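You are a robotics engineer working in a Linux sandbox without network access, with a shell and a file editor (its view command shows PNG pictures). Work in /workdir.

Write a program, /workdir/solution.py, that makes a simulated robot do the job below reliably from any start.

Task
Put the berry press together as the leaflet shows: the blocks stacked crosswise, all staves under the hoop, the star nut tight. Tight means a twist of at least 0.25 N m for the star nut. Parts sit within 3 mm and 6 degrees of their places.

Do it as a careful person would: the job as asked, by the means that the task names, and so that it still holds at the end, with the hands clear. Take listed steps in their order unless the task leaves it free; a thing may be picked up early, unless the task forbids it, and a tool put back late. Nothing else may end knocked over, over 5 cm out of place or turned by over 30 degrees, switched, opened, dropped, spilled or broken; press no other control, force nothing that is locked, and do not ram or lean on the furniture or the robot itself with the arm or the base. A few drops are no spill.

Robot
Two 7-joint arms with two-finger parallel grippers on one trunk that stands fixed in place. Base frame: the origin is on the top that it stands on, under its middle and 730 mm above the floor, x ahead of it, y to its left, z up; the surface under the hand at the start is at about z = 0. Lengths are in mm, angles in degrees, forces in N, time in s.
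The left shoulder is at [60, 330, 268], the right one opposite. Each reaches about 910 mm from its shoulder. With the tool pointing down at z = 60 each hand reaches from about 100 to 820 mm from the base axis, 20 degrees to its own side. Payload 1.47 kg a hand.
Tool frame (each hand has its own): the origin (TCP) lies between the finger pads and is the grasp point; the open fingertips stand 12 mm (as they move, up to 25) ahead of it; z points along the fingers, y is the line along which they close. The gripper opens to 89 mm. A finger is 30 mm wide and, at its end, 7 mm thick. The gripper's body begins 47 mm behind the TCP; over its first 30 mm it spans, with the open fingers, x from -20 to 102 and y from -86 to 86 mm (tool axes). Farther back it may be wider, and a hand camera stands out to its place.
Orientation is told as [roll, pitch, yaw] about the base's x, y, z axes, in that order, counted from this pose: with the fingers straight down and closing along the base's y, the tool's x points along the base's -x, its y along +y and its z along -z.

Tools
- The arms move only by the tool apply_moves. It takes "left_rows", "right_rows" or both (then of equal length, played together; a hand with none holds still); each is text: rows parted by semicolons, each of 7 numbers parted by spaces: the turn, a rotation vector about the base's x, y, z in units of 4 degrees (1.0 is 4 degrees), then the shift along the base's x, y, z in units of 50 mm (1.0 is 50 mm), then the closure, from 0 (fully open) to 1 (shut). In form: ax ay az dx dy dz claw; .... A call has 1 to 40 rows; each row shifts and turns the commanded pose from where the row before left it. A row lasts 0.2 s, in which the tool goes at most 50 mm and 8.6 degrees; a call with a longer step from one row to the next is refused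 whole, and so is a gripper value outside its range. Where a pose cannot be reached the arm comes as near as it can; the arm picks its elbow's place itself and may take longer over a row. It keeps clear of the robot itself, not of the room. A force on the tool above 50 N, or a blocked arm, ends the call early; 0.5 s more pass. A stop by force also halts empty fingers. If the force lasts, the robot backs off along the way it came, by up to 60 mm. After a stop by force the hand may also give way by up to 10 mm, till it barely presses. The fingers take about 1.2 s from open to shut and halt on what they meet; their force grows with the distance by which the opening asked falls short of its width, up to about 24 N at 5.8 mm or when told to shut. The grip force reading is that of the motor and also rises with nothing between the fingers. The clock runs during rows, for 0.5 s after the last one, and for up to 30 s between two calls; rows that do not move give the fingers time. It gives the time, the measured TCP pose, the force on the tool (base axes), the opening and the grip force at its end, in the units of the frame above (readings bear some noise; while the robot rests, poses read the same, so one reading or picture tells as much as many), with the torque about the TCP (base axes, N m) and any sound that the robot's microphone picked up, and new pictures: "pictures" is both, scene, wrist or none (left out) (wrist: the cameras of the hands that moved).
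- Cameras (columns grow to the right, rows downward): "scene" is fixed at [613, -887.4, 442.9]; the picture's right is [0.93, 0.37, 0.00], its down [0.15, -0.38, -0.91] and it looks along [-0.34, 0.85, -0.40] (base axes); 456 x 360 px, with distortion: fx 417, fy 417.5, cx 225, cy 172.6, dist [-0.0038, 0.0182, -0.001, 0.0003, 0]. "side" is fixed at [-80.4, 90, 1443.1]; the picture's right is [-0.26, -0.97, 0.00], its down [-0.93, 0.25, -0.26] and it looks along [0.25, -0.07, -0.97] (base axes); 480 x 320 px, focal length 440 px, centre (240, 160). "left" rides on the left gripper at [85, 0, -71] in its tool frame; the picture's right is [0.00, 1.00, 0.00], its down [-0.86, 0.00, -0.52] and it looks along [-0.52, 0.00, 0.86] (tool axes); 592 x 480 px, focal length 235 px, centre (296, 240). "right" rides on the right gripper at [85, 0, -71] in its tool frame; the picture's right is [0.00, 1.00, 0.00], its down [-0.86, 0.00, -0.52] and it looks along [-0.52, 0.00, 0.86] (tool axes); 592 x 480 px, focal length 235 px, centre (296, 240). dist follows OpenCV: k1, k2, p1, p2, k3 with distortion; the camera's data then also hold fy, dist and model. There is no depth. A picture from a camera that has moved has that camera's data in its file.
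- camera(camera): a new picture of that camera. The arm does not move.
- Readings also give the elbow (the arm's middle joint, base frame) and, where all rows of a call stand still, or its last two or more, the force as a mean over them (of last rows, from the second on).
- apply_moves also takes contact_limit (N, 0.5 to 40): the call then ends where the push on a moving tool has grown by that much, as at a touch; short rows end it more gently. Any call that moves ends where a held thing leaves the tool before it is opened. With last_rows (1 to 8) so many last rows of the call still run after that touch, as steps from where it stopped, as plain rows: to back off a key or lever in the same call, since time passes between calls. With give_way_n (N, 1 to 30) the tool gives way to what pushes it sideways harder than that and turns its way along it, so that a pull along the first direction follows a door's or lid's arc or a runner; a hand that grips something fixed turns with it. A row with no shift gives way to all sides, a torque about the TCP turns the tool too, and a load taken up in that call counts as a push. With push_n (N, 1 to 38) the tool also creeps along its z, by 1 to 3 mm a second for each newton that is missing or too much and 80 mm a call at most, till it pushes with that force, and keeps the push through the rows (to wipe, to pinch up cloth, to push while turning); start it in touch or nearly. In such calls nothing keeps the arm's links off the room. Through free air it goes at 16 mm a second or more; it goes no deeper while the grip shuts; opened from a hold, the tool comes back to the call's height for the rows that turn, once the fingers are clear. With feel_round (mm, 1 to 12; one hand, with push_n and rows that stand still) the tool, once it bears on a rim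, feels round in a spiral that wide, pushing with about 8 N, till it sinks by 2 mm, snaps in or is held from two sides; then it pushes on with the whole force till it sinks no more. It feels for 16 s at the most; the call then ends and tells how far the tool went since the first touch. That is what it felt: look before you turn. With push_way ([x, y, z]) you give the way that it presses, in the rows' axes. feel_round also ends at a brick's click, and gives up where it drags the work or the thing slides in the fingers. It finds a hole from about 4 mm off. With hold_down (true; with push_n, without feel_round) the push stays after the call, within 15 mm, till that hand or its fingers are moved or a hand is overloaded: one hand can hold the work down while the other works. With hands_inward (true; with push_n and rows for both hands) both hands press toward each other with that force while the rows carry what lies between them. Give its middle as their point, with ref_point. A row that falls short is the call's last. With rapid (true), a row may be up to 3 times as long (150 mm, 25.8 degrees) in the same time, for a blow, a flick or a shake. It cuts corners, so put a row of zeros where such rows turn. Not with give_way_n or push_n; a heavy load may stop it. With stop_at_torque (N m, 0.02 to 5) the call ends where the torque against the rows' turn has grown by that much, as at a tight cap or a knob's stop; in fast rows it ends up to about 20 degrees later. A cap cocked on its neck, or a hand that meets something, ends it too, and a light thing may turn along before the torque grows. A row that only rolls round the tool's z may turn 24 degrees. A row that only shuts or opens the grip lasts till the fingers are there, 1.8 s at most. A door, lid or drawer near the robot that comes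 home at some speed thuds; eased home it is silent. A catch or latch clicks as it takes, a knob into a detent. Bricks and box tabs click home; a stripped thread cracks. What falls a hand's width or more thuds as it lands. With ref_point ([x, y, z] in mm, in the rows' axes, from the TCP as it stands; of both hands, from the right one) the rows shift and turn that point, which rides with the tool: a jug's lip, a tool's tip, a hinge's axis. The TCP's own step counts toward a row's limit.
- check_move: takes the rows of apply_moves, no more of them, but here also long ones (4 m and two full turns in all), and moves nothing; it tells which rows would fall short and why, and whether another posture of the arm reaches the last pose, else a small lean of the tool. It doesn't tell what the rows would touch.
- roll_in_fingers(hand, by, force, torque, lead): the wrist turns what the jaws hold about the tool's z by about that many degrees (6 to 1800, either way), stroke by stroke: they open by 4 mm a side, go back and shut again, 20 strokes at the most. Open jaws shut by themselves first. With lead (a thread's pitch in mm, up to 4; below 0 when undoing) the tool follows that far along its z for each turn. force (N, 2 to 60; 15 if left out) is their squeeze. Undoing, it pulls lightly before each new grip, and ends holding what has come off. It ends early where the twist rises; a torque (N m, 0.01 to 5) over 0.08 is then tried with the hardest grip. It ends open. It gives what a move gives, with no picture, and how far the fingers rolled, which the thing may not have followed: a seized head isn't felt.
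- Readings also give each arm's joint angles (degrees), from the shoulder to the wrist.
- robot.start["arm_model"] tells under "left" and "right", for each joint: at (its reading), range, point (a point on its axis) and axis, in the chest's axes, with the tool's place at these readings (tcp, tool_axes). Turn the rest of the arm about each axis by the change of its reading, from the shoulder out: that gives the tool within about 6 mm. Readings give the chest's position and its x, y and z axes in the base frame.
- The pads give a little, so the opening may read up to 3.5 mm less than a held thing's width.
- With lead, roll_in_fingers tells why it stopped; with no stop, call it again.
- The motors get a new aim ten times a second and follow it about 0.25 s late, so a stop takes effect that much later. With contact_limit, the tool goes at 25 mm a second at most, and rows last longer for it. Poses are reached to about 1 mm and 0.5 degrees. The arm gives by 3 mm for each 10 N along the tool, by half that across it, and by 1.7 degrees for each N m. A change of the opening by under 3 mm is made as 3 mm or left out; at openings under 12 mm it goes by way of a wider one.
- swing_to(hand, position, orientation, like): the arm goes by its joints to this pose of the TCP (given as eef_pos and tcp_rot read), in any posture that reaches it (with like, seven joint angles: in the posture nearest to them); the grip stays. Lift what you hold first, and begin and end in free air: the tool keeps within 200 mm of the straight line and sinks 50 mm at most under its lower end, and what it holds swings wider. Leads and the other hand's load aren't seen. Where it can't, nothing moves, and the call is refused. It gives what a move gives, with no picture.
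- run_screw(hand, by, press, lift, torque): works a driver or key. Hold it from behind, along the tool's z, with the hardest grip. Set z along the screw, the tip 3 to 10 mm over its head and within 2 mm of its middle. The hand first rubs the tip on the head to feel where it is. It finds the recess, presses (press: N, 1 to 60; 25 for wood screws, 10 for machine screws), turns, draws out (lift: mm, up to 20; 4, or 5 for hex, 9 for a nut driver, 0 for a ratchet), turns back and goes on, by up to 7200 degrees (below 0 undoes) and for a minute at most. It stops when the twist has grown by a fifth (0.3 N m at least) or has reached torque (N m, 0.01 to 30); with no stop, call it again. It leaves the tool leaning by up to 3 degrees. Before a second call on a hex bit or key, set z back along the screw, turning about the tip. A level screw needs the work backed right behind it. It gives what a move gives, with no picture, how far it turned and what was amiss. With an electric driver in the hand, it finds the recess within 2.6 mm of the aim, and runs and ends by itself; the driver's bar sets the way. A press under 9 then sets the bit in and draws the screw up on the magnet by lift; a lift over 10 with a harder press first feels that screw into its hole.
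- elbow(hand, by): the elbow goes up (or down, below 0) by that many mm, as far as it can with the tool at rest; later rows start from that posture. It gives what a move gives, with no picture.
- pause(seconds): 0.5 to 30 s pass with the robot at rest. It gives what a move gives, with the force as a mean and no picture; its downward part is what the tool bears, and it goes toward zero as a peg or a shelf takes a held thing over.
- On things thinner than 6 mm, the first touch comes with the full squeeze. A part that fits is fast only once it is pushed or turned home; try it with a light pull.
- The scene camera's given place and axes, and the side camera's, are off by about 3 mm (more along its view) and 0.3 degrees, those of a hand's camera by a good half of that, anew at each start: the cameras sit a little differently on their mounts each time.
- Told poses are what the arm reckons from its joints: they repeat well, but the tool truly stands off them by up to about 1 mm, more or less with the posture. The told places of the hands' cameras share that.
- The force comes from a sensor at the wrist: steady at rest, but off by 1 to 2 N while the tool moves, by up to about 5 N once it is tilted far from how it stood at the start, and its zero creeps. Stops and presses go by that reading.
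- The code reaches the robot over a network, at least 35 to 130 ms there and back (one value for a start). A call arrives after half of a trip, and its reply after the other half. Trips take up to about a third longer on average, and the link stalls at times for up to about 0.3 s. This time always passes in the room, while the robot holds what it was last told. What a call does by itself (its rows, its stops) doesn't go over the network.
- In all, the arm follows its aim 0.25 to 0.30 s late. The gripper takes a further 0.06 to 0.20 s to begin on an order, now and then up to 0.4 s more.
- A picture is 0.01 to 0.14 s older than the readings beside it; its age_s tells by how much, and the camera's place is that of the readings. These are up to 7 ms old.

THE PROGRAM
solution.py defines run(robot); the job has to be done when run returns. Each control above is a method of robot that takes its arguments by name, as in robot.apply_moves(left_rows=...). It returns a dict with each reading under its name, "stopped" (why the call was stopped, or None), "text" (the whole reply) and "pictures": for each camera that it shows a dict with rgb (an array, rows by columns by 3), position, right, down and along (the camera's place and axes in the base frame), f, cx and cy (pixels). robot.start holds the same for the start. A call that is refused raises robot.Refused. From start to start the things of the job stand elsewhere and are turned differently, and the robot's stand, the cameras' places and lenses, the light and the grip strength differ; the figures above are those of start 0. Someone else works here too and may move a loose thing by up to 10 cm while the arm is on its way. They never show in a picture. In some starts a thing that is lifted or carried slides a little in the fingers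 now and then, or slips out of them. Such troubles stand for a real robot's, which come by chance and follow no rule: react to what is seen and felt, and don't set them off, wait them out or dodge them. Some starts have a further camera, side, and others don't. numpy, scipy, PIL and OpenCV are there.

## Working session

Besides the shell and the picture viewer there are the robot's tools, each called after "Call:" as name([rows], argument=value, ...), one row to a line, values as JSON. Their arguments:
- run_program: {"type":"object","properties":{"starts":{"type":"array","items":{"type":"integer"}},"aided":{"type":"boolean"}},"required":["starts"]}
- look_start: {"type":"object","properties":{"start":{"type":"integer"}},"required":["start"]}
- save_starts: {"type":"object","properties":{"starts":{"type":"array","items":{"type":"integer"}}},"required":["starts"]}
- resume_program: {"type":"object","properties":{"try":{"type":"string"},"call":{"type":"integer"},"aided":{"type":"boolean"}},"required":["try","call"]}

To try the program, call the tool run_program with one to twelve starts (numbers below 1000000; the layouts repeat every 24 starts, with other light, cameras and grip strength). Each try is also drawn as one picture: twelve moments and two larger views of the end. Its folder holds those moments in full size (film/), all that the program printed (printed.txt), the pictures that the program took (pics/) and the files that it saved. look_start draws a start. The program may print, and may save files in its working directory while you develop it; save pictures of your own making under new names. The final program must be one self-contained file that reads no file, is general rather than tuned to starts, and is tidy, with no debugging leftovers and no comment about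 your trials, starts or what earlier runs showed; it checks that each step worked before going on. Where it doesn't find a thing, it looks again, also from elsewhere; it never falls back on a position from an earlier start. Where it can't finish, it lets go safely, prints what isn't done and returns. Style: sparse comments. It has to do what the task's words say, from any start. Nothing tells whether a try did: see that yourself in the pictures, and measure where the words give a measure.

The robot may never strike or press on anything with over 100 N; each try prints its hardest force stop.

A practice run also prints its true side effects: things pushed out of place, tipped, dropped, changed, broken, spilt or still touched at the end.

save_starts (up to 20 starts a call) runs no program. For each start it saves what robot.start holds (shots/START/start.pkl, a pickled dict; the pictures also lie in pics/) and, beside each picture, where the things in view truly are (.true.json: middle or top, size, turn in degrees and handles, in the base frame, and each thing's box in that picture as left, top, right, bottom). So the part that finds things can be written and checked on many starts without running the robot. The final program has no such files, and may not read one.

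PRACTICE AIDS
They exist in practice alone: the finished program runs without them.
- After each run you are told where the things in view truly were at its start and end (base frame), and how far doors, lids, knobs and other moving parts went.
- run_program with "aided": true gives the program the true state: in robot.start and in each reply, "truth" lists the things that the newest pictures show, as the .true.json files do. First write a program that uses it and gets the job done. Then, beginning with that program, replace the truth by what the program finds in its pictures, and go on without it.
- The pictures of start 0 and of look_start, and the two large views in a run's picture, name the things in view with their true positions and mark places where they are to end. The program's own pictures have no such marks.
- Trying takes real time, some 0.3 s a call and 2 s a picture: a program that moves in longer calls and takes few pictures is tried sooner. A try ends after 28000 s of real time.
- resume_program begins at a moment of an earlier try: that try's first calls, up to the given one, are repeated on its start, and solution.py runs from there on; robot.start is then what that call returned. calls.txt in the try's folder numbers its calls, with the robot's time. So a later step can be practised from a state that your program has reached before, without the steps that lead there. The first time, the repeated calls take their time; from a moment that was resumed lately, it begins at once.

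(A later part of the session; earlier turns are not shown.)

Call:
run_program(starts=[300,301,302,303,304,305,306,307,308,309,310,311], aided=false)

```text
start 300: the program ran to its end; ended at 1896 s after 1299 calls; force stops 0; side effects: none; picture: runs/060_start300/film.png
truly, at the start (base frame, mm): round strainer middle [360.0, 110.0, 18.0], turned -90.0 degrees; half pressing plate middle [391.0, 260.0, 16.0], turned -90.0 degrees; half pressing plate middle [306.0, 260.0, 16.0], turned -90.0 degrees; press block middle [67.0, 195.0, 13.0], turned -15.0 degrees; press block middle [182.0, 105.0, 21.0], turned -62.0 degrees; press block middle [120.0, -158.0, 13.0], turned -155.0 degrees; press block middle [249.0, -309.0, 21.0], turned -173.0 degrees; red thrust disc middle [390.0, -245.0, 13.0], turned -90.0 degrees; basket stave middle [506.0, 133.0, 58.0], turned -80.0 degrees; basket stave middle [561.0, 7.0, 14.0], turned 94.0 degrees; basket stave middle [470.0, 193.0, 58.0], turned -90.0 degrees; basket stave middle [506.0, 315.0, 58.0], turned -158.0 degrees; basket stave middle [543.0, 255.0, 50.0], turned 115.0 degrees; basket stave middle [459.0, -53.0, 58.0], turned -95.0 degrees; basket stave middle [501.0, -136.0, 58.0], turned 100.0 degrees; basket stave middle [470.0, -343.0, 58.0], turned -90.0 degrees
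truly, at the end (base frame, mm): round strainer middle [340.0, -74.0, 45.0], turned 127.0 degrees; half pressing plate middle [314.0, -74.0, 48.0], turned 87.0 degrees; half pressing plate middle [366.0, -76.0, 48.0], turned -94.0 degrees; press block middle [359.0, -75.0, 95.0], turned 90.0 degrees; press block middle [341.0, -55.0, 69.0], turned 0.0 degrees; press block middle [340.0, -96.0, 69.0], turned 0.0 degrees; press block middle [319.0, -75.0, 95.0], turned 90.0 degrees; red thrust disc middle [340.0, -75.0, 113.0], turned -60.0 degrees; basket stave middle [392.0, -37.0, 86.0], turned -54.0 degrees; basket stave middle [404.0, -75.0, 86.0], turned -90.0 degrees; basket stave middle [288.0, -112.0, 86.0], turned -54.0 degrees; basket stave middle [276.0, -75.0, 86.0], turned 90.0 degrees; basket stave middle [359.0, -14.0, 86.0], turned 162.0 degrees; basket stave middle [360.0, -136.0, 86.0], turned -162.0 degrees; basket stave middle [320.0, -136.0, 86.0], turned -17.0 degrees; basket stave middle [288.0, -38.0, 86.0], turned 54.0 degrees
The press is put together and the star nut is tight.

start 301: the program ran to its end; ended at 1299 s after 657 calls; force stops 0; side effects: none; picture: runs/060_start301/film.png
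truly, at the start (base frame, mm): round strainer middle [360.0, 160.0, 18.0], turned -90.0 degrees; half pressing plate middle [427.0, 406.0, 14.0], turned -180.0 degrees; half pressing plate middle [300.0, 293.0, 16.0], turned -94.0 degrees; press block middle [154.0, 246.0, 18.0], turned 160.0 degrees; press block middle [69.0, 101.0, 13.0], turned -140.0 degrees; press block middle [194.0, -259.0, 21.0], turned 22.0 degrees; press block middle [193.0, -345.0, 21.0], turned 8.0 degrees; red thrust disc middle [407.0, -210.0, 13.0], turned 32.0 degrees; basket stave middle [441.0, 98.0, 58.0], turned -159.0 degrees; basket stave middle [489.0, 5.0, 58.0], turned 95.0 degrees; basket stave middle [508.0, 382.0, 58.0], turned 128.0 degrees; basket stave middle [618.0, 197.0, 50.0], turned -177.0 degrees; basket stave middle [428.0, 260.0, 58.0], turned 168.0 degrees; basket stave middle [498.0, -239.0, 58.0], turned 73.0 degrees; basket stave middle [470.0, -239.0, 58.0], turned -90.0 degrees; basket stave middle [302.0, -276.0, 58.0], turned -118.0 degrees
truly, at the end (base frame, mm): round strainer middle [341.0, -25.0, 45.0], turned 128.0 degrees; half pressing plate middle [365.0, -25.0, 48.0], turned -90.0 degrees; half pressing plate middle [315.0, -25.0, 48.0], turned 91.0 degrees; press block middle [341.0, -5.0, 69.0], turned 0.0 degrees; press block middle [340.0, -46.0, 69.0], turned 180.0 degrees; press block middle [360.0, -24.0, 95.0], turned 89.0 degrees; press block middle [320.0, -24.0, 95.0], turned 90.0 degrees; red thrust disc middle [341.0, -24.0, 113.0], turned 61.0 degrees; basket stave middle [276.0, -25.0, 86.0], turned 90.0 degrees; basket stave middle [392.0, 13.0, 86.0], turned 126.0 degrees; basket stave middle [288.0, -63.0, 86.0],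 turned 126.0 degrees; basket stave middle [360.0, 36.0, 86.0], turned 161.0 degrees; basket stave middle [404.0, -25.0, 86.0], turned 90.0 degrees; basket stave middle [359.0, -85.0, 86.0], turned 18.0 degrees; basket stave middle [320.0, 36.0, 86.0], turned 18.0 degrees; basket stave middle [321.0, -86.0, 86.0], turned -18.0 degrees
The press is put together and the star nut is tight.

start 302: the program ran to its end; ended at 1353 s after 728 calls; force stops 0; side effects: none; picture: runs/060_start302/film.png
truly, at the start (base frame, mm): round strainer middle [360.0, 110.0, 18.0], turned -90.0 degrees; half pressing plate middle [391.0, 260.0, 16.0], turned -90.0 degrees; half pressing plate middle [295.0, 309.0, 16.0], turned -72.0 degrees; press block middle [158.0, 283.0, 18.0], turned -120.0 degrees; press block middle [162.0, 2.0, 18.0], turned 147.0 degrees; press block middle [113.0, -155.0, 13.0], turned 23.0 degrees; press block middle [191.0, -372.0, 21.0], turned 176.0 degrees; red thrust disc middle [419.0, -270.0, 13.0], turned -82.0 degrees; basket stave middle [553.0, 9.0, 35.0], turned 25.0 degrees; basket stave middle [540.0, 86.0, 50.0], turned -87.0 degrees; basket stave middle [504.0, 186.0, 58.0], turned 37.0 degrees; basket stave middle [514.0, 351.0, 50.0], turned 149.0 degrees; basket stave middle [545.0, 265.0, 50.0], turned 99.0 degrees; basket stave middle [464.0, -2.0, 58.0], turned -97.0 degrees; basket stave middle [560.0, -284.0, 16.0], turned 9.0 degrees; basket stave middle [503.0, -327.0, 58.0], turned 64.0 degrees
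truly, at the end (base frame, mm): round strainer middle [340.0, -74.0, 45.0], turned 127.0 degrees; half pressing plate middle [367.0, -74.0, 48.0], turned -89.0 degrees; half pressing plate middle [315.0, -74.0, 48.0], turned 90.0 degrees; press block middle [318.0, -75.0, 95.0], turned -90.0 degrees; press block middle [340.0, -54.0, 69.0], turned 180.0 degrees; press block middle [340.0, -96.0, 69.0], turned 180.0 degrees; press block middle [361.0, -74.0, 95.0], turned -90.0 degrees; red thrust disc middle [340.0, -74.0, 113.0], turned -37.0 degrees; basket stave middle [321.0, -136.0, 86.0], turned -18.0 degrees; basket stave middle [392.0, -38.0, 86.0], turned -54.0 degrees; basket stave middle [289.0, -113.0, 86.0], turned -54.0 degrees; basket stave middle [276.0, -75.0, 86.0], turned 90.0 degrees; basket stave middle [360.0, -14.0, 86.0], turned 162.0 degrees; basket stave middle [360.0, -135.0, 86.0], turned -162.0 degrees; basket stave middle [320.0, -15.0, 86.0], turned -162.0 degrees; basket stave middle [288.0, -37.0, 86.0], turned 54.0 degrees
The press is put together and the star nut is tight.

start 303: the program ran to its end; ended at 1366 s after 688 calls; force stops 0; side effects: none; picture: runs/060_start303/film.png
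truly, at the start (base frame, mm): round strainer middle [360.0, 210.0, 18.0], turned -90.0 degrees; half pressing plate middle [391.0, 360.0, 16.0], turned -90.0 degrees; half pressing plate middle [317.0, 410.0, 16.0], turned -95.0 degrees; press block middle [217.0, 435.0, 21.0], turned -61.0 degrees; press block middle [152.0, 25.0, 17.0], turned -44.0 degrees; press block middle [153.0, -202.0, 18.0], turned 26.0 degrees; press block middle [37.0, -176.0, 13.0], turned 79.0 degrees; red thrust disc middle [390.0, -145.0, 13.0], turned -90.0 degrees; basket stave middle [554.0, -74.0, 33.0], turned -88.0 degrees; basket stave middle [470.0, 239.0, 58.0], turned -90.0 degrees; basket stave middle [401.0, 435.0, 58.0], turned 173.0 degrees; basket stave middle [573.0, 306.0, 16.0], turned -30.0 degrees; basket stave middle [499.0, 375.0, 58.0], turned -64.0 degrees; basket stave middle [467.0, 120.0, 58.0], turned 19.0 degrees; basket stave middle [561.0, -167.0, 34.0], turned -87.0 degrees; basket stave middle [274.0, -96.0, 58.0], turned -23.0 degrees
truly, at the end (base frame, mm): round strainer middle [340.0, 25.0, 45.0], turned -105.0 degrees; half pressing plate middle [366.0, 25.0, 48.0], turned -89.0 degrees; half pressing plate middle [315.0, 25.0, 48.0], turned 92.0 degrees; press block middle [339.0, 4.0, 69.0], turned -180.0 degrees; press block middle [340.0, 46.0, 69.0], turned 0.0 degrees; press block middle [361.0, 25.0, 95.0], turned -90.0 degrees; press block middle [319.0, 25.0, 95.0], turned 90.0 degrees; red thrust disc middle [340.0, 26.0, 113.0], turned -77.0 degrees; basket stave middle [320.0, 86.0, 86.0], turned -162.0 degrees; basket stave middle [360.0, 86.0, 86.0], turned -18.0 degrees; basket stave middle [288.0, -13.0, 86.0], turned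 126.0 degrees; basket stave middle [320.0, -36.0, 86.0], turned 162.0 degrees; basket stave middle [404.0, 25.0, 86.0], turned -90.0 degrees; basket stave middle [391.0, 63.0, 86.0], turned -54.0 degrees; basket stave middle [276.0, 25.0, 86.0], turned 90.0 degrees; basket stave middle [289.0, 62.0, 86.0], turned 54.0 degrees
The press is put together and the star nut is tight.

start 304: the program ran to its end; ended at 1666 s after 992 calls; force stops 0; side effects: none; picture: runs/060_start304/film.png
truly, at the start (base frame, mm): round strainer middle [360.0, 110.0, 18.0], turned -90.0 degrees; half pressing plate middle [399.0, 298.0, 16.0], turned -122.0 degrees; half pressing plate middle [306.0, 260.0, 16.0], turned -90.0 degrees; press block middle [193.0, 293.0, 21.0], turned -157.0 degrees; press block middle [157.0, -34.0, 11.0], turned 85.0 degrees; press block middle [105.0, -97.0, 13.0], turned 117.0 degrees; press block middle [198.0, -387.0, 21.0], turned -158.0 degrees; red thrust disc middle [390.0, -245.0, 13.0], turned -90.0 degrees; basket stave middle [493.0, 22.0, 58.0], turned -159.0 degrees; basket stave middle [558.0, 58.0, 24.0], turned -111.0 degrees; basket stave middle [535.0, 223.0, 50.0], turned -78.0 degrees; basket stave middle [364.0, 205.0, 58.0], turned 173.0 degrees; basket stave middle [587.0, 311.0, 6.0], turned -99.0 degrees; basket stave middle [555.0, -160.0, 6.0], turned -22.0 degrees; basket stave middle [530.0, -46.0, 50.0], turned -106.0 degrees; basket stave middle [446.0, -350.0, 58.0], turned -89.0 degrees
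truly, at the end (base frame, mm): round strainer middle [339.0, -75.0, 45.0], turned 126.0 degrees; half pressing plate middle [367.0, -76.0, 48.0], turned -91.0 degrees; half pressing plate middle [314.0, -79.0, 48.0], turned 93.0 degrees; press block middle [319.0, -76.0, 95.0], turned 90.0 degrees; press block middle [361.0, -75.0, 95.0], turned 90.0 degrees; press block middle [340.0, -54.0, 69.0], turned 180.0 degrees; press block middle [340.0, -94.0, 69.0], turned 180.0 degrees; red thrust disc middle [340.0, -74.0, 113.0], turned -60.0 degrees; basket stave middle [289.0, -113.0, 86.0], turned 126.0 degrees; basket stave middle [404.0, -75.0, 86.0], turned 90.0 degrees; basket stave middle [392.0, -37.0, 86.0], turned -54.0 degrees; basket stave middle [360.0, -14.0, 86.0], turned 163.0 degrees; basket stave middle [320.0, -136.0, 86.0], turned 162.0 degrees; basket stave middle [320.0, -15.0, 86.0], turned -162.0 degrees; basket stave middle [359.0, -136.0, 86.0], turned -162.0 degrees; basket stave middle [392.0, -112.0, 86.0], turned 55.0 degrees
The press is put together and the star nut is tight.

start 305: the program ran to its end; ended at 1567 s after 886 calls; force stops 0; side effects: none; picture: runs/060_start305/film.png
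truly, at the start (base frame, mm): round strainer middle [398.0, 102.0, 18.0], turned -101.0 degrees; half pressing plate middle [391.0, 260.0, 16.0], turned -90.0 degrees; half pressing plate middle [298.0, 340.0, 16.0], turned 17.0 degrees; press block middle [170.0, 225.0, 19.0], turned -151.0 degrees; press block middle [150.0, 44.0, 11.0], turned -103.0 degrees; press block middle [161.0, -169.0, 18.0], turned 144.0 degrees; press block middle [146.0, -393.0, 17.0], turned -150.0 degrees; red thrust disc middle [490.0, -98.0, 13.0], turned 172.0 degrees; basket stave middle [498.0, 90.0, 58.0], turned 88.0 degrees; basket stave middle [506.0, 31.0, 58.0], turned -8.0 degrees; basket stave middle [412.0, 341.0, 58.0], turned 53.0 degrees; basket stave middle [530.0, 273.0, 50.0], turned -56.0 degrees; basket stave middle [545.0, 211.0, 50.0], turned 95.0 degrees; basket stave middle [554.0, -5.0, 33.0], turned -178.0 degrees; basket stave middle [559.0, -202.0, 21.0], turned 91.0 degrees; basket stave middle [470.0, -343.0, 58.0], turned -90.0 degrees
truly, at the end (base frame, mm): round strainer middle [341.0, -75.0, 45.0], turned -131.0 degrees; half pressing plate middle [367.0, -74.0, 48.0], turned -89.0 degrees; half pressing plate middle [315.0, -73.0, 48.0], turned 90.0 degrees; press block middle [341.0, -95.0, 69.0], turned 180.0 degrees; press block middle [319.0, -74.0, 95.0], turned 90.0 degrees; press block middle [340.0, -54.0, 69.0], turned 180.0 degrees; press block middle [360.0, -74.0, 95.0], turned -90.0 degrees; red thrust disc middle [340.0, -75.0, 113.0], turned 82.0 degrees; basket stave middle [321.0, -136.0, 86.0], turned 162.0 degrees; basket stave middle [276.0, -75.0, 86.0], turned -90.0 degrees; basket stave middle [288.0, -113.0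, 86.0], turned -54.0 degrees; basket stave middle [360.0, -14.0, 86.0], turned -18.0 degrees; basket stave middle [392.0, -38.0, 86.0], turned 126.0 degrees; basket stave middle [320.0, -14.0, 86.0], turned -162.0 degrees; basket stave middle [404.0, -75.0, 86.0], turned 90.0 degrees; basket stave middle [360.0, -135.0, 86.0], turned 18.0 degrees
The press is put together and the star nut is tight.

start 306: the program ran to its end; ended at 1789 s after 1040 calls; force stops 0; side effects: none; picture: runs/060_start306/film.png
truly, at the start (base frame, mm): round strainer middle [379.0, 136.0, 18.0], turned 92.0 degrees; half pressing plate middle [391.0, 260.0, 16.0], turned -90.0 degrees; half pressing plate middle [244.0, 151.0, 16.0], turned -73.0 degrees; press block middle [89.0, 172.0, 13.0], turned -81.0 degrees; press block middle [155.0, -172.0, 11.0], turned -82.0 degrees; press block middle [153.0, -279.0, 18.0], turned -170.0 degrees; press block middle [194.0, -409.0, 21.0], turned 45.0 degrees; red thrust disc middle [390.0, -245.0, 13.0], turned -90.0 degrees; basket stave middle [538.0, -59.0, 50.0], turned 92.0 degrees; basket stave middle [528.0, 41.0, 50.0], turned 75.0 degrees; basket stave middle [540.0, 338.0, 50.0], turned -41.0 degrees; basket stave middle [544.0, 225.0, 50.0], turned 19.0 degrees; basket stave middle [570.0, 188.0, 6.0], turned -86.0 degrees; basket stave middle [460.0, -192.0, 58.0], turned -5.0 degrees; basket stave middle [553.0, -130.0, 32.0], turned 89.0 degrees; basket stave middle [507.0, -473.0, 58.0], turned -63.0 degrees
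truly, at the end (base frame, mm): round strainer middle [341.0, -75.0, 45.0], turned 62.0 degrees; half pressing plate middle [367.0, -75.0, 48.0], turned -89.0 degrees; half pressing plate middle [315.0, -74.0, 48.0], turned 89.0 degrees; press block middle [340.0, -97.0, 69.0], turned 0.0 degrees; press block middle [341.0, -54.0, 69.0], turned 0.0 degrees; press block middle [361.0, -75.0, 95.0], turned -90.0 degrees; press block middle [319.0, -74.0, 95.0], turned -90.0 degrees; red thrust disc middle [340.0, -74.0, 113.0], turned -45.0 degrees; basket stave middle [288.0, -37.0, 86.0], turned 54.0 degrees; basket stave middle [392.0, -38.0, 86.0], turned 126.0 degrees; basket stave middle [360.0, -14.0, 86.0], turned -18.0 degrees; basket stave middle [289.0, -113.0, 86.0], turned -54.0 degrees; basket stave middle [391.0, -113.0, 86.0], turned -126.0 degrees; basket stave middle [360.0, -136.0, 86.0], turned 18.0 degrees; basket stave middle [276.0, -75.0, 86.0], turned 90.0 degrees; basket stave middle [320.0, -136.0, 86.0], turned -18.0 degrees
The press is put together and the star nut is tight.

start 307: the program ran to its end; ended at 1332 s after 730 calls; force stops 0; side effects: none; picture: runs/060_start307/film.png
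truly, at the start (base frame, mm): round strainer middle [338.0, 213.0, 18.0], turned 111.0 degrees; half pressing plate middle [377.0, 460.0, 13.0], turned -179.0 degrees; half pressing plate middle [264.0, 377.0, 16.0], turned 81.0 degrees; press block middle [149.0, 410.0, 17.0], turned 159.0 degrees; press block middle [155.0, 13.0, 17.0], turned 54.0 degrees; press block middle [153.0, 123.0, 18.0], turned 22.0 degrees; press block middle [209.0, -280.0, 21.0], turned 155.0 degrees; red thrust disc middle [404.0, -159.0, 13.0], turned -172.0 degrees; basket stave middle [486.0, -8.0, 58.0], turned -108.0 degrees; basket stave middle [494.0, 196.0, 58.0], turned -86.0 degrees; basket stave middle [536.0, 298.0, 50.0], turned 81.0 degrees; basket stave middle [498.0, 405.0, 58.0], turned -109.0 degrees; basket stave middle [385.0, 410.0, 58.0], turned 11.0 degrees; basket stave middle [554.0, 130.0, 30.0], turned 92.0 degrees; basket stave middle [497.0, -56.0, 58.0], turned 41.0 degrees; basket stave middle [580.0, -299.0, 6.0], turned -81.0 degrees
truly, at the end (base frame, mm): round strainer middle [341.0, 26.0, 45.0], turned 110.0 degrees; half pressing plate middle [365.0, 26.0, 48.0], turned -89.0 degrees; half pressing plate middle [314.0, 26.0, 48.0], turned 90.0 degrees; press block middle [317.0, 26.0, 95.0], turned 90.0 degrees; press block middle [340.0, 5.0, 69.0], turned 0.0 degrees; press block middle [341.0, 47.0, 69.0], turned 179.0 degrees; press block middle [361.0, 26.0, 95.0], turned -90.0 degrees; red thrust disc middle [340.0, 25.0, 113.0], turned -157.0 degrees; basket stave middle [359.0, -35.0, 86.0], turned -162.0 degrees; basket stave middle [289.0, -12.0, 86.0], turned -54.0 degrees; basket stave middle [392.0, 63.0, 86.0], turned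 -54.0 degrees; basket stave middle [404.0, 26.0, 86.0], turned 90.0 degrees; basket stave middle [360.0, 86.0, 86.0], turned -18.0 degrees; basket stave middle [276.0, 25.0, 86.0], turned -90.0 degrees; basket stave middle [288.0, 62.0, 86.0], turned 54.0 degrees; basket stave middle [320.0, 86.0, 86.0], turned 17.0 degrees
The press is put together and the star nut is tight.

start 308: the program ran to its end; ended at 1200 s after 618 calls; force stops 0; side effects: none; picture: runs/060_start308/film.png
truly, at the start (base frame, mm): round strainer middle [360.0, 110.0, 18.0], turned -90.0 degrees; half pressing plate middle [391.0, 260.0, 16.0], turned -90.0 degrees; half pressing plate middle [306.0, 260.0, 16.0], turned -90.0 degrees; press block middle [194.0, 316.0, 21.0], turned -71.0 degrees; press block middle [166.0, 108.0, 19.0], turned -129.0 degrees; press block middle [73.0, -161.0, 13.0], turned 116.0 degrees; press block middle [177.0, -376.0, 21.0], turned -48.0 degrees; red thrust disc middle [395.0, -221.0, 13.0], turned 100.0 degrees; basket stave middle [477.0, -29.0, 58.0], turned -72.0 degrees; basket stave middle [508.0, 18.0, 58.0], turned 46.0 degrees; basket stave middle [494.0, 184.0, 58.0], turned 86.0 degrees; basket stave middle [544.0, 158.0, 50.0], turned -16.0 degrees; basket stave middle [542.0, 218.0, 50.0], turned -19.0 degrees; basket stave middle [496.0, -164.0, 58.0], turned 59.0 degrees; basket stave middle [499.0, -110.0, 58.0], turned 158.0 degrees; basket stave middle [502.0, -446.0, 58.0], turned -77.0 degrees
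truly, at the end (base frame, mm): round strainer middle [341.0, -75.0, 45.0], turned 127.0 degrees; half pressing plate middle [366.0, -74.0, 48.0], turned -89.0 degrees; half pressing plate middle [315.0, -75.0, 48.0], turned 90.0 degrees; press block middle [361.0, -74.0, 95.0], turned -90.0 degrees; press block middle [340.0, -96.0, 69.0], turned -180.0 degrees; press block middle [340.0, -53.0, 69.0], turned 180.0 degrees; press block middle [319.0, -75.0, 95.0], turned 90.0 degrees; red thrust disc middle [340.0, -74.0, 113.0], turned 175.0 degrees; basket stave middle [360.0, -136.0, 86.0], turned -162.0 degrees; basket stave middle [392.0, -37.0, 86.0], turned -54.0 degrees; basket stave middle [405.0, -74.0, 86.0], turned 90.0 degrees; basket stave middle [289.0, -113.0, 86.0], turned -54.0 degrees; basket stave middle [360.0, -13.0, 86.0], turned -18.0 degrees; basket stave middle [320.0, -14.0, 86.0], turned 19.0 degrees; basket stave middle [320.0, -136.0, 86.0], turned 162.0 degrees; basket stave middle [392.0, -112.0, 86.0], turned 54.0 degrees
The press is put together and the star nut is tight.

start 309: the program ran to its end; ended at 1263 s after 658 calls; force stops 0; side effects: none; picture: runs/060_start309/film.png
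truly, at the start (base frame, mm): round strainer middle [362.0, 223.0, 18.0], turned 104.0 degrees; half pressing plate middle [391.0, 360.0, 16.0], turned -90.0 degrees; half pressing plate middle [295.0, 414.0, 16.0], turned -121.0 degrees; press block middle [154.0, 288.0, 11.0], turned 95.0 degrees; press block middle [169.0, 158.0, 19.0], turned 113.0 degrees; press block middle [171.0, -207.0, 20.0], turned 155.0 degrees; press block middle [161.0, -292.0, 18.0], turned 141.0 degrees; red thrust disc middle [390.0, -145.0, 13.0], turned -90.0 degrees; basket stave middle [465.0, 95.0, 58.0], turned -116.0 degrees; basket stave middle [556.0, 71.0, 6.0], turned -20.0 degrees; basket stave middle [484.0, 442.0, 58.0], turned -166.0 degrees; basket stave middle [384.0, 441.0, 58.0], turned -36.0 degrees; basket stave middle [496.0, 266.0, 58.0], turned -78.0 degrees; basket stave middle [474.0, 10.0, 58.0], turned 21.0 degrees; basket stave middle [485.0, -34.0, 58.0], turned 128.0 degrees; basket stave middle [506.0, -207.0, 58.0], turned 33.0 degrees
truly, at the end (base frame, mm): round strainer middle [341.0, 25.0, 45.0], turned 90.0 degrees; half pressing plate middle [366.0, 25.0, 48.0], turned -90.0 degrees; half pressing plate middle [315.0, 24.0, 48.0], turned 90.0 degrees; press block middle [319.0, 25.0, 95.0], turned -89.0 degrees; press block middle [340.0, 5.0, 69.0], turned 180.0 degrees; press block middle [341.0, 46.0, 69.0], turned -179.0 degrees; press block middle [359.0, 25.0, 95.0], turned 90.0 degrees; red thrust disc middle [340.0, 26.0, 113.0], turned -75.0 degrees; basket stave middle [392.0, 63.0, 86.0], turned -54.0 degrees; basket stave middle [321.0, 86.0, 86.0], turned 18.0 degrees; basket stave middle [404.0, 25.0, 86.0], turned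 90.0 degrees; basket stave middle [359.0, 86.0, 86.0], turned -18.0 degrees; basket stave middle [276.0, 25.0, 86.0], turned -90.0 degrees; basket stave middle [288.0, -12.0, 86.0], turned -54.0 degrees; basket stave middle [359.0, -36.0, 86.0], turned -162.0 degrees; basket stave middle [288.0, 62.0, 86.0], turned 54.0 degrees
The press is put together and the star nut is tight.

start 310: the program ran to its end; ended at 1612 s after 953 calls; force stops 0; side effects: none; picture: runs/060_start310/film.png
truly, at the start (base frame, mm): round strainer middle [392.0, 100.0, 18.0], turned -87.0 degrees; half pressing plate middle [391.0, 260.0, 16.0], turned -90.0 degrees; half pressing plate middle [267.0, 127.0, 16.0], turned -160.0 degrees; press block middle [90.0, 225.0, 13.0], turned -102.0 degrees; press block middle [183.0, -76.0, 21.0], turned 105.0 degrees; press block middle [77.0, -154.0, 13.0], turned 105.0 degrees; press block middle [153.0, -371.0, 11.0], turned -85.0 degrees; red thrust disc middle [390.0, -245.0, 13.0], turned -90.0 degrees; basket stave middle [498.0, -75.0, 58.0], turned -123.0 degrees; basket stave middle [559.0, 52.0, 45.0], turned -174.0 degrees; basket stave middle [576.0, 274.0, 6.0], turned 58.0 degrees; basket stave middle [527.0, 183.0, 50.0], turned 15.0 degrees; basket stave middle [439.0, 228.0, 58.0], turned -105.0 degrees; basket stave middle [488.0, -151.0, 58.0], turned 58.0 degrees; basket stave middle [558.0, -208.0, 23.0], turned -88.0 degrees; basket stave middle [211.0, -473.0, 58.0], turned -171.0 degrees
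truly, at the end (base frame, mm): round strainer middle [341.0, -75.0, 45.0], turned -115.0 degrees; half pressing plate middle [315.0, -75.0, 48.0], turned 89.0 degrees; half pressing plate middle [366.0, -74.0, 48.0], turned -91.0 degrees; press block middle [319.0, -74.0, 95.0], turned 90.0 degrees; press block middle [341.0, -54.0, 69.0], turned 0.0 degrees; press block middle [340.0, -95.0, 69.0], turned 1.0 degrees; press block middle [362.0, -75.0, 95.0], turned -90.0 degrees; red thrust disc middle [340.0, -76.0, 113.0], turned -60.0 degrees; basket stave middle [288.0, -37.0, 86.0], turned -125.0 degrees; basket stave middle [404.0, -75.0, 86.0], turned -90.0 degrees; basket stave middle [276.0, -75.0, 86.0], turned -90.0 degrees; basket stave middle [360.0, -14.0, 86.0], turned -18.0 degrees; basket stave middle [288.0, -112.0, 86.0], turned 126.0 degrees; basket stave middle [392.0, -112.0, 86.0], turned 55.0 degrees; basket stave middle [320.0, -135.0, 86.0], turned -18.0 degrees; basket stave middle [392.0, -37.0, 86.0], turned -54.0 degrees
The press is put together and the star nut is tight.

start 311: the program ran to its end; ended at 4915 s after 4273 calls; force stops 0; side effects: press stave on the floor; picture: runs/060_start311/film.png
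truly, at the start (base frame, mm): round strainer middle [310.0, 260.0, 18.0], turned -90.0 degrees; half pressing plate middle [341.0, 410.0, 16.0], turned -90.0 degrees; half pressing plate middle [207.0, 462.0, 16.0], turned 60.0 degrees; press block middle [172.0, 351.0, 21.0], turned -80.0 degrees; press block middle [100.0, 127.0, 17.0], turned -57.0 degrees; press block middle [143.0, -210.0, 21.0], turned 173.0 degrees; press block middle [19.0, -244.0, 13.0], turned 158.0 degrees; red thrust disc middle [340.0, -95.0, 13.0], turned -90.0 degrees; basket stave middle [475.0, 177.0, 50.0], turned 81.0 degrees; basket stave middle [435.0, 120.0, 58.0], turned -168.0 degrees; basket stave middle [286.0, 514.0, 50.0], turned 57.0 degrees; basket stave middle [429.0, 513.0, 50.0], turned 63.0 degrees; basket stave middle [492.0, 434.0, 50.0], turned -160.0 degrees; basket stave middle [508.0, -70.0, 23.0], turned 4.0 degrees; basket stave middle [426.0, 69.0, 58.0], turned 21.0 degrees; basket stave middle [420.0, -193.0, 58.0], turned -90.0 degrees
truly, at the end (base frame, mm): round strainer middle [290.0, 75.0, 46.0], turned -82.0 degrees; half pressing plate middle [263.0, 76.0, 48.0], turned 89.0 degrees; half pressing plate middle [316.0, 75.0, 48.0], turned -89.0 degrees; press block middle [291.0, 53.0, 69.0], turned -180.0 degrees; press block middle [290.0, 96.0, 69.0], turned -180.0 degrees; press block middle [268.0, 76.0, 95.0], turned -90.0 degrees; press block middle [311.0, 75.0, 95.0], turned -90.0 degrees; red thrust disc middle [290.0, 76.0, 113.0], turned -75.0 degrees; basket stave middle [342.0, 113.0, 86.0], turned 126.0 degrees; basket stave middle [354.0, 75.0, 86.0], turned 90.0 degrees; basket stave middle [205.0, 756.0, -724.0], turned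 -118.0 degrees; basket stave middle [238.0, 37.0, 86.0], turned -54.0 degrees; basket stave middle [309.0, 136.0, 86.0], turned 162.0 degrees; basket stave middle [238.0, 113.0, 86.0], turned -126.0 degrees; basket stave middle [226.0, 75.0, 86.0], turned -90.0 degrees; basket stave middle [310.0, 14.0, 86.0], turned -161.0 degrees
Stopped: no headway with the staves.
Not done: staves, hoop, star nut, tightening the star nut
```

```bash
cd /workdir && cp solution.py fallback_2.py.txt && ls runs/060_start304 runs/060_start304/pics | head -30; ls runs/060_start304/pics | wc -l; head -5 runs/060_start304/calls.txt; awk '{print $1,$2,$4}' runs/060_start304/calls.txt | sed -n 100,420p | awk '{printf "%s%s ", ($3=="camera"?"\n":""), ($3=="camera"? $1"@"$2":cam" : substr($3,1,2))}' | cut -c1-150 | head -120
```

```text
runs/060_start304:
calls.txt
film
film.png
pics
printed.txt
solution.py

runs/060_start304/pics:
000_left.json
000_left.png
000_right.json
000_right.png
000_scene.json
000_scene.png
000_side.json
000_side.png
005_left.json
005_left.png
008_left.json
008_left.png
011_left.json
011_left.png
015_left.json
015_left.png
018_left.json
018_left.png
021_left.json
021_left.png
026_right.json
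496
1 4.8 s swing_to
2 4.9 s check_move
3 7.3 s apply_moves
4 7.3 s camera
5 7.4 s check_move
ch ap 
102@127.7:cam ch ap 
105@130.0:cam ch ap 
108@131.5:cam sw ap sw ch 
113@169.2:cam ap 
115@174.3:cam ap ap ap sw sw ch 
122@187.8:cam ap 
124@189.6:cam ap ap ap ap ap ap 
131@212.0:cam ch ap sw ap sw sw ch 
139@224.3:cam ap 
141@230.2:cam ap ap ap ch ap sw sw ch ap ap 
152@248.1:cam ch ap 
155@249.8:cam ch ap 
158@252.1:cam ch ap 
161@254.8:cam ch ap 
164@257.1:cam ch ap 
167@258.6:cam ch ap 
170@259.9:cam ch ap 
173@262.3:cam ch ap 
176@263.9:cam sw ch ap ap 
181@272.8:cam ch ap 
184@274.3:cam ch ap 
187@275.8:cam ch ap 
190@277.8:cam ch ap 
193@279.3:cam ch ap 
196@280.8:cam ch ap 
199@282.2:cam ch ap 
202@283.7:cam ch ap 
205@285.2:cam ap sw sw ch 
210@294.9:cam ap 
212@299.9:cam ap ap ap sw ch 
218@312.8:cam ap 
220@317.7:cam ap ap ap ap 
225@325.8:cam ch ap ap sw ch 
231@331.4:cam ap 
233@336.5:cam ap ap ch ap ap ch ap sw sw ch ap 
245@353.6:cam ch ap 
248@355.1:cam ch ap 
251@356.7:cam ch ap 
254@358.8:cam ch ap 
257@360.3:cam ch ap 
260@361.8:cam ch ap 
263@363.2:cam ch ap 
266@365.5:cam ch ap 
269@367.1:cam sw ch ap ap 
274@376.6:cam ch ap 
277@378.4:cam ch ap 
280@379.9:cam ch ap 
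283@381.8:cam ch ap 
286@384.1:cam ch ap 
289@385.7:cam ch ap 
292@387.1:cam ch ap 
295@389.4:cam ch ap 
298@391.0:cam sw ap sw ch 
303@400.3:cam ap 
305@405.5:cam ap ap ap sw ch 
311@416.1:cam ap 
313@420.9:cam ap ap ap ap ap 
319@430.6:cam ch ap ch sw ap 
325@439.4:cam ch ap 
328@444.1:cam ch sw sw 
332@450.8:cam ch ch ap 
336@453.8:cam ap sw ch 
340@464.2:cam ap 
342@468.0:cam ap ap ap ap ch ap ch ap ap 
352@482.4:cam ch ap 
355@486.9:cam ch sw sw 
359@493.8:cam ch ch ap 
363@496.8:cam ap sw ch 
367@507.1:cam ap 
369@510.9:cam ap ap ap ap ch ap ch ap ap 
379@525.6:cam ch ap 
382@530.2:cam ch sw sw 
386@537.0:cam ch ch ap 
390@540.0:cam sw ap sw ch 
395@547.4:cam ap 
397@551.2:cam ap ap ap ap ch ap ch ap ap 
407@569.4:cam ch ap 
410@572.1:cam ch ap 
413@574.9:cam ch ap 
416@578.1:cam ch ap 
419@579.7:cam sw 
```

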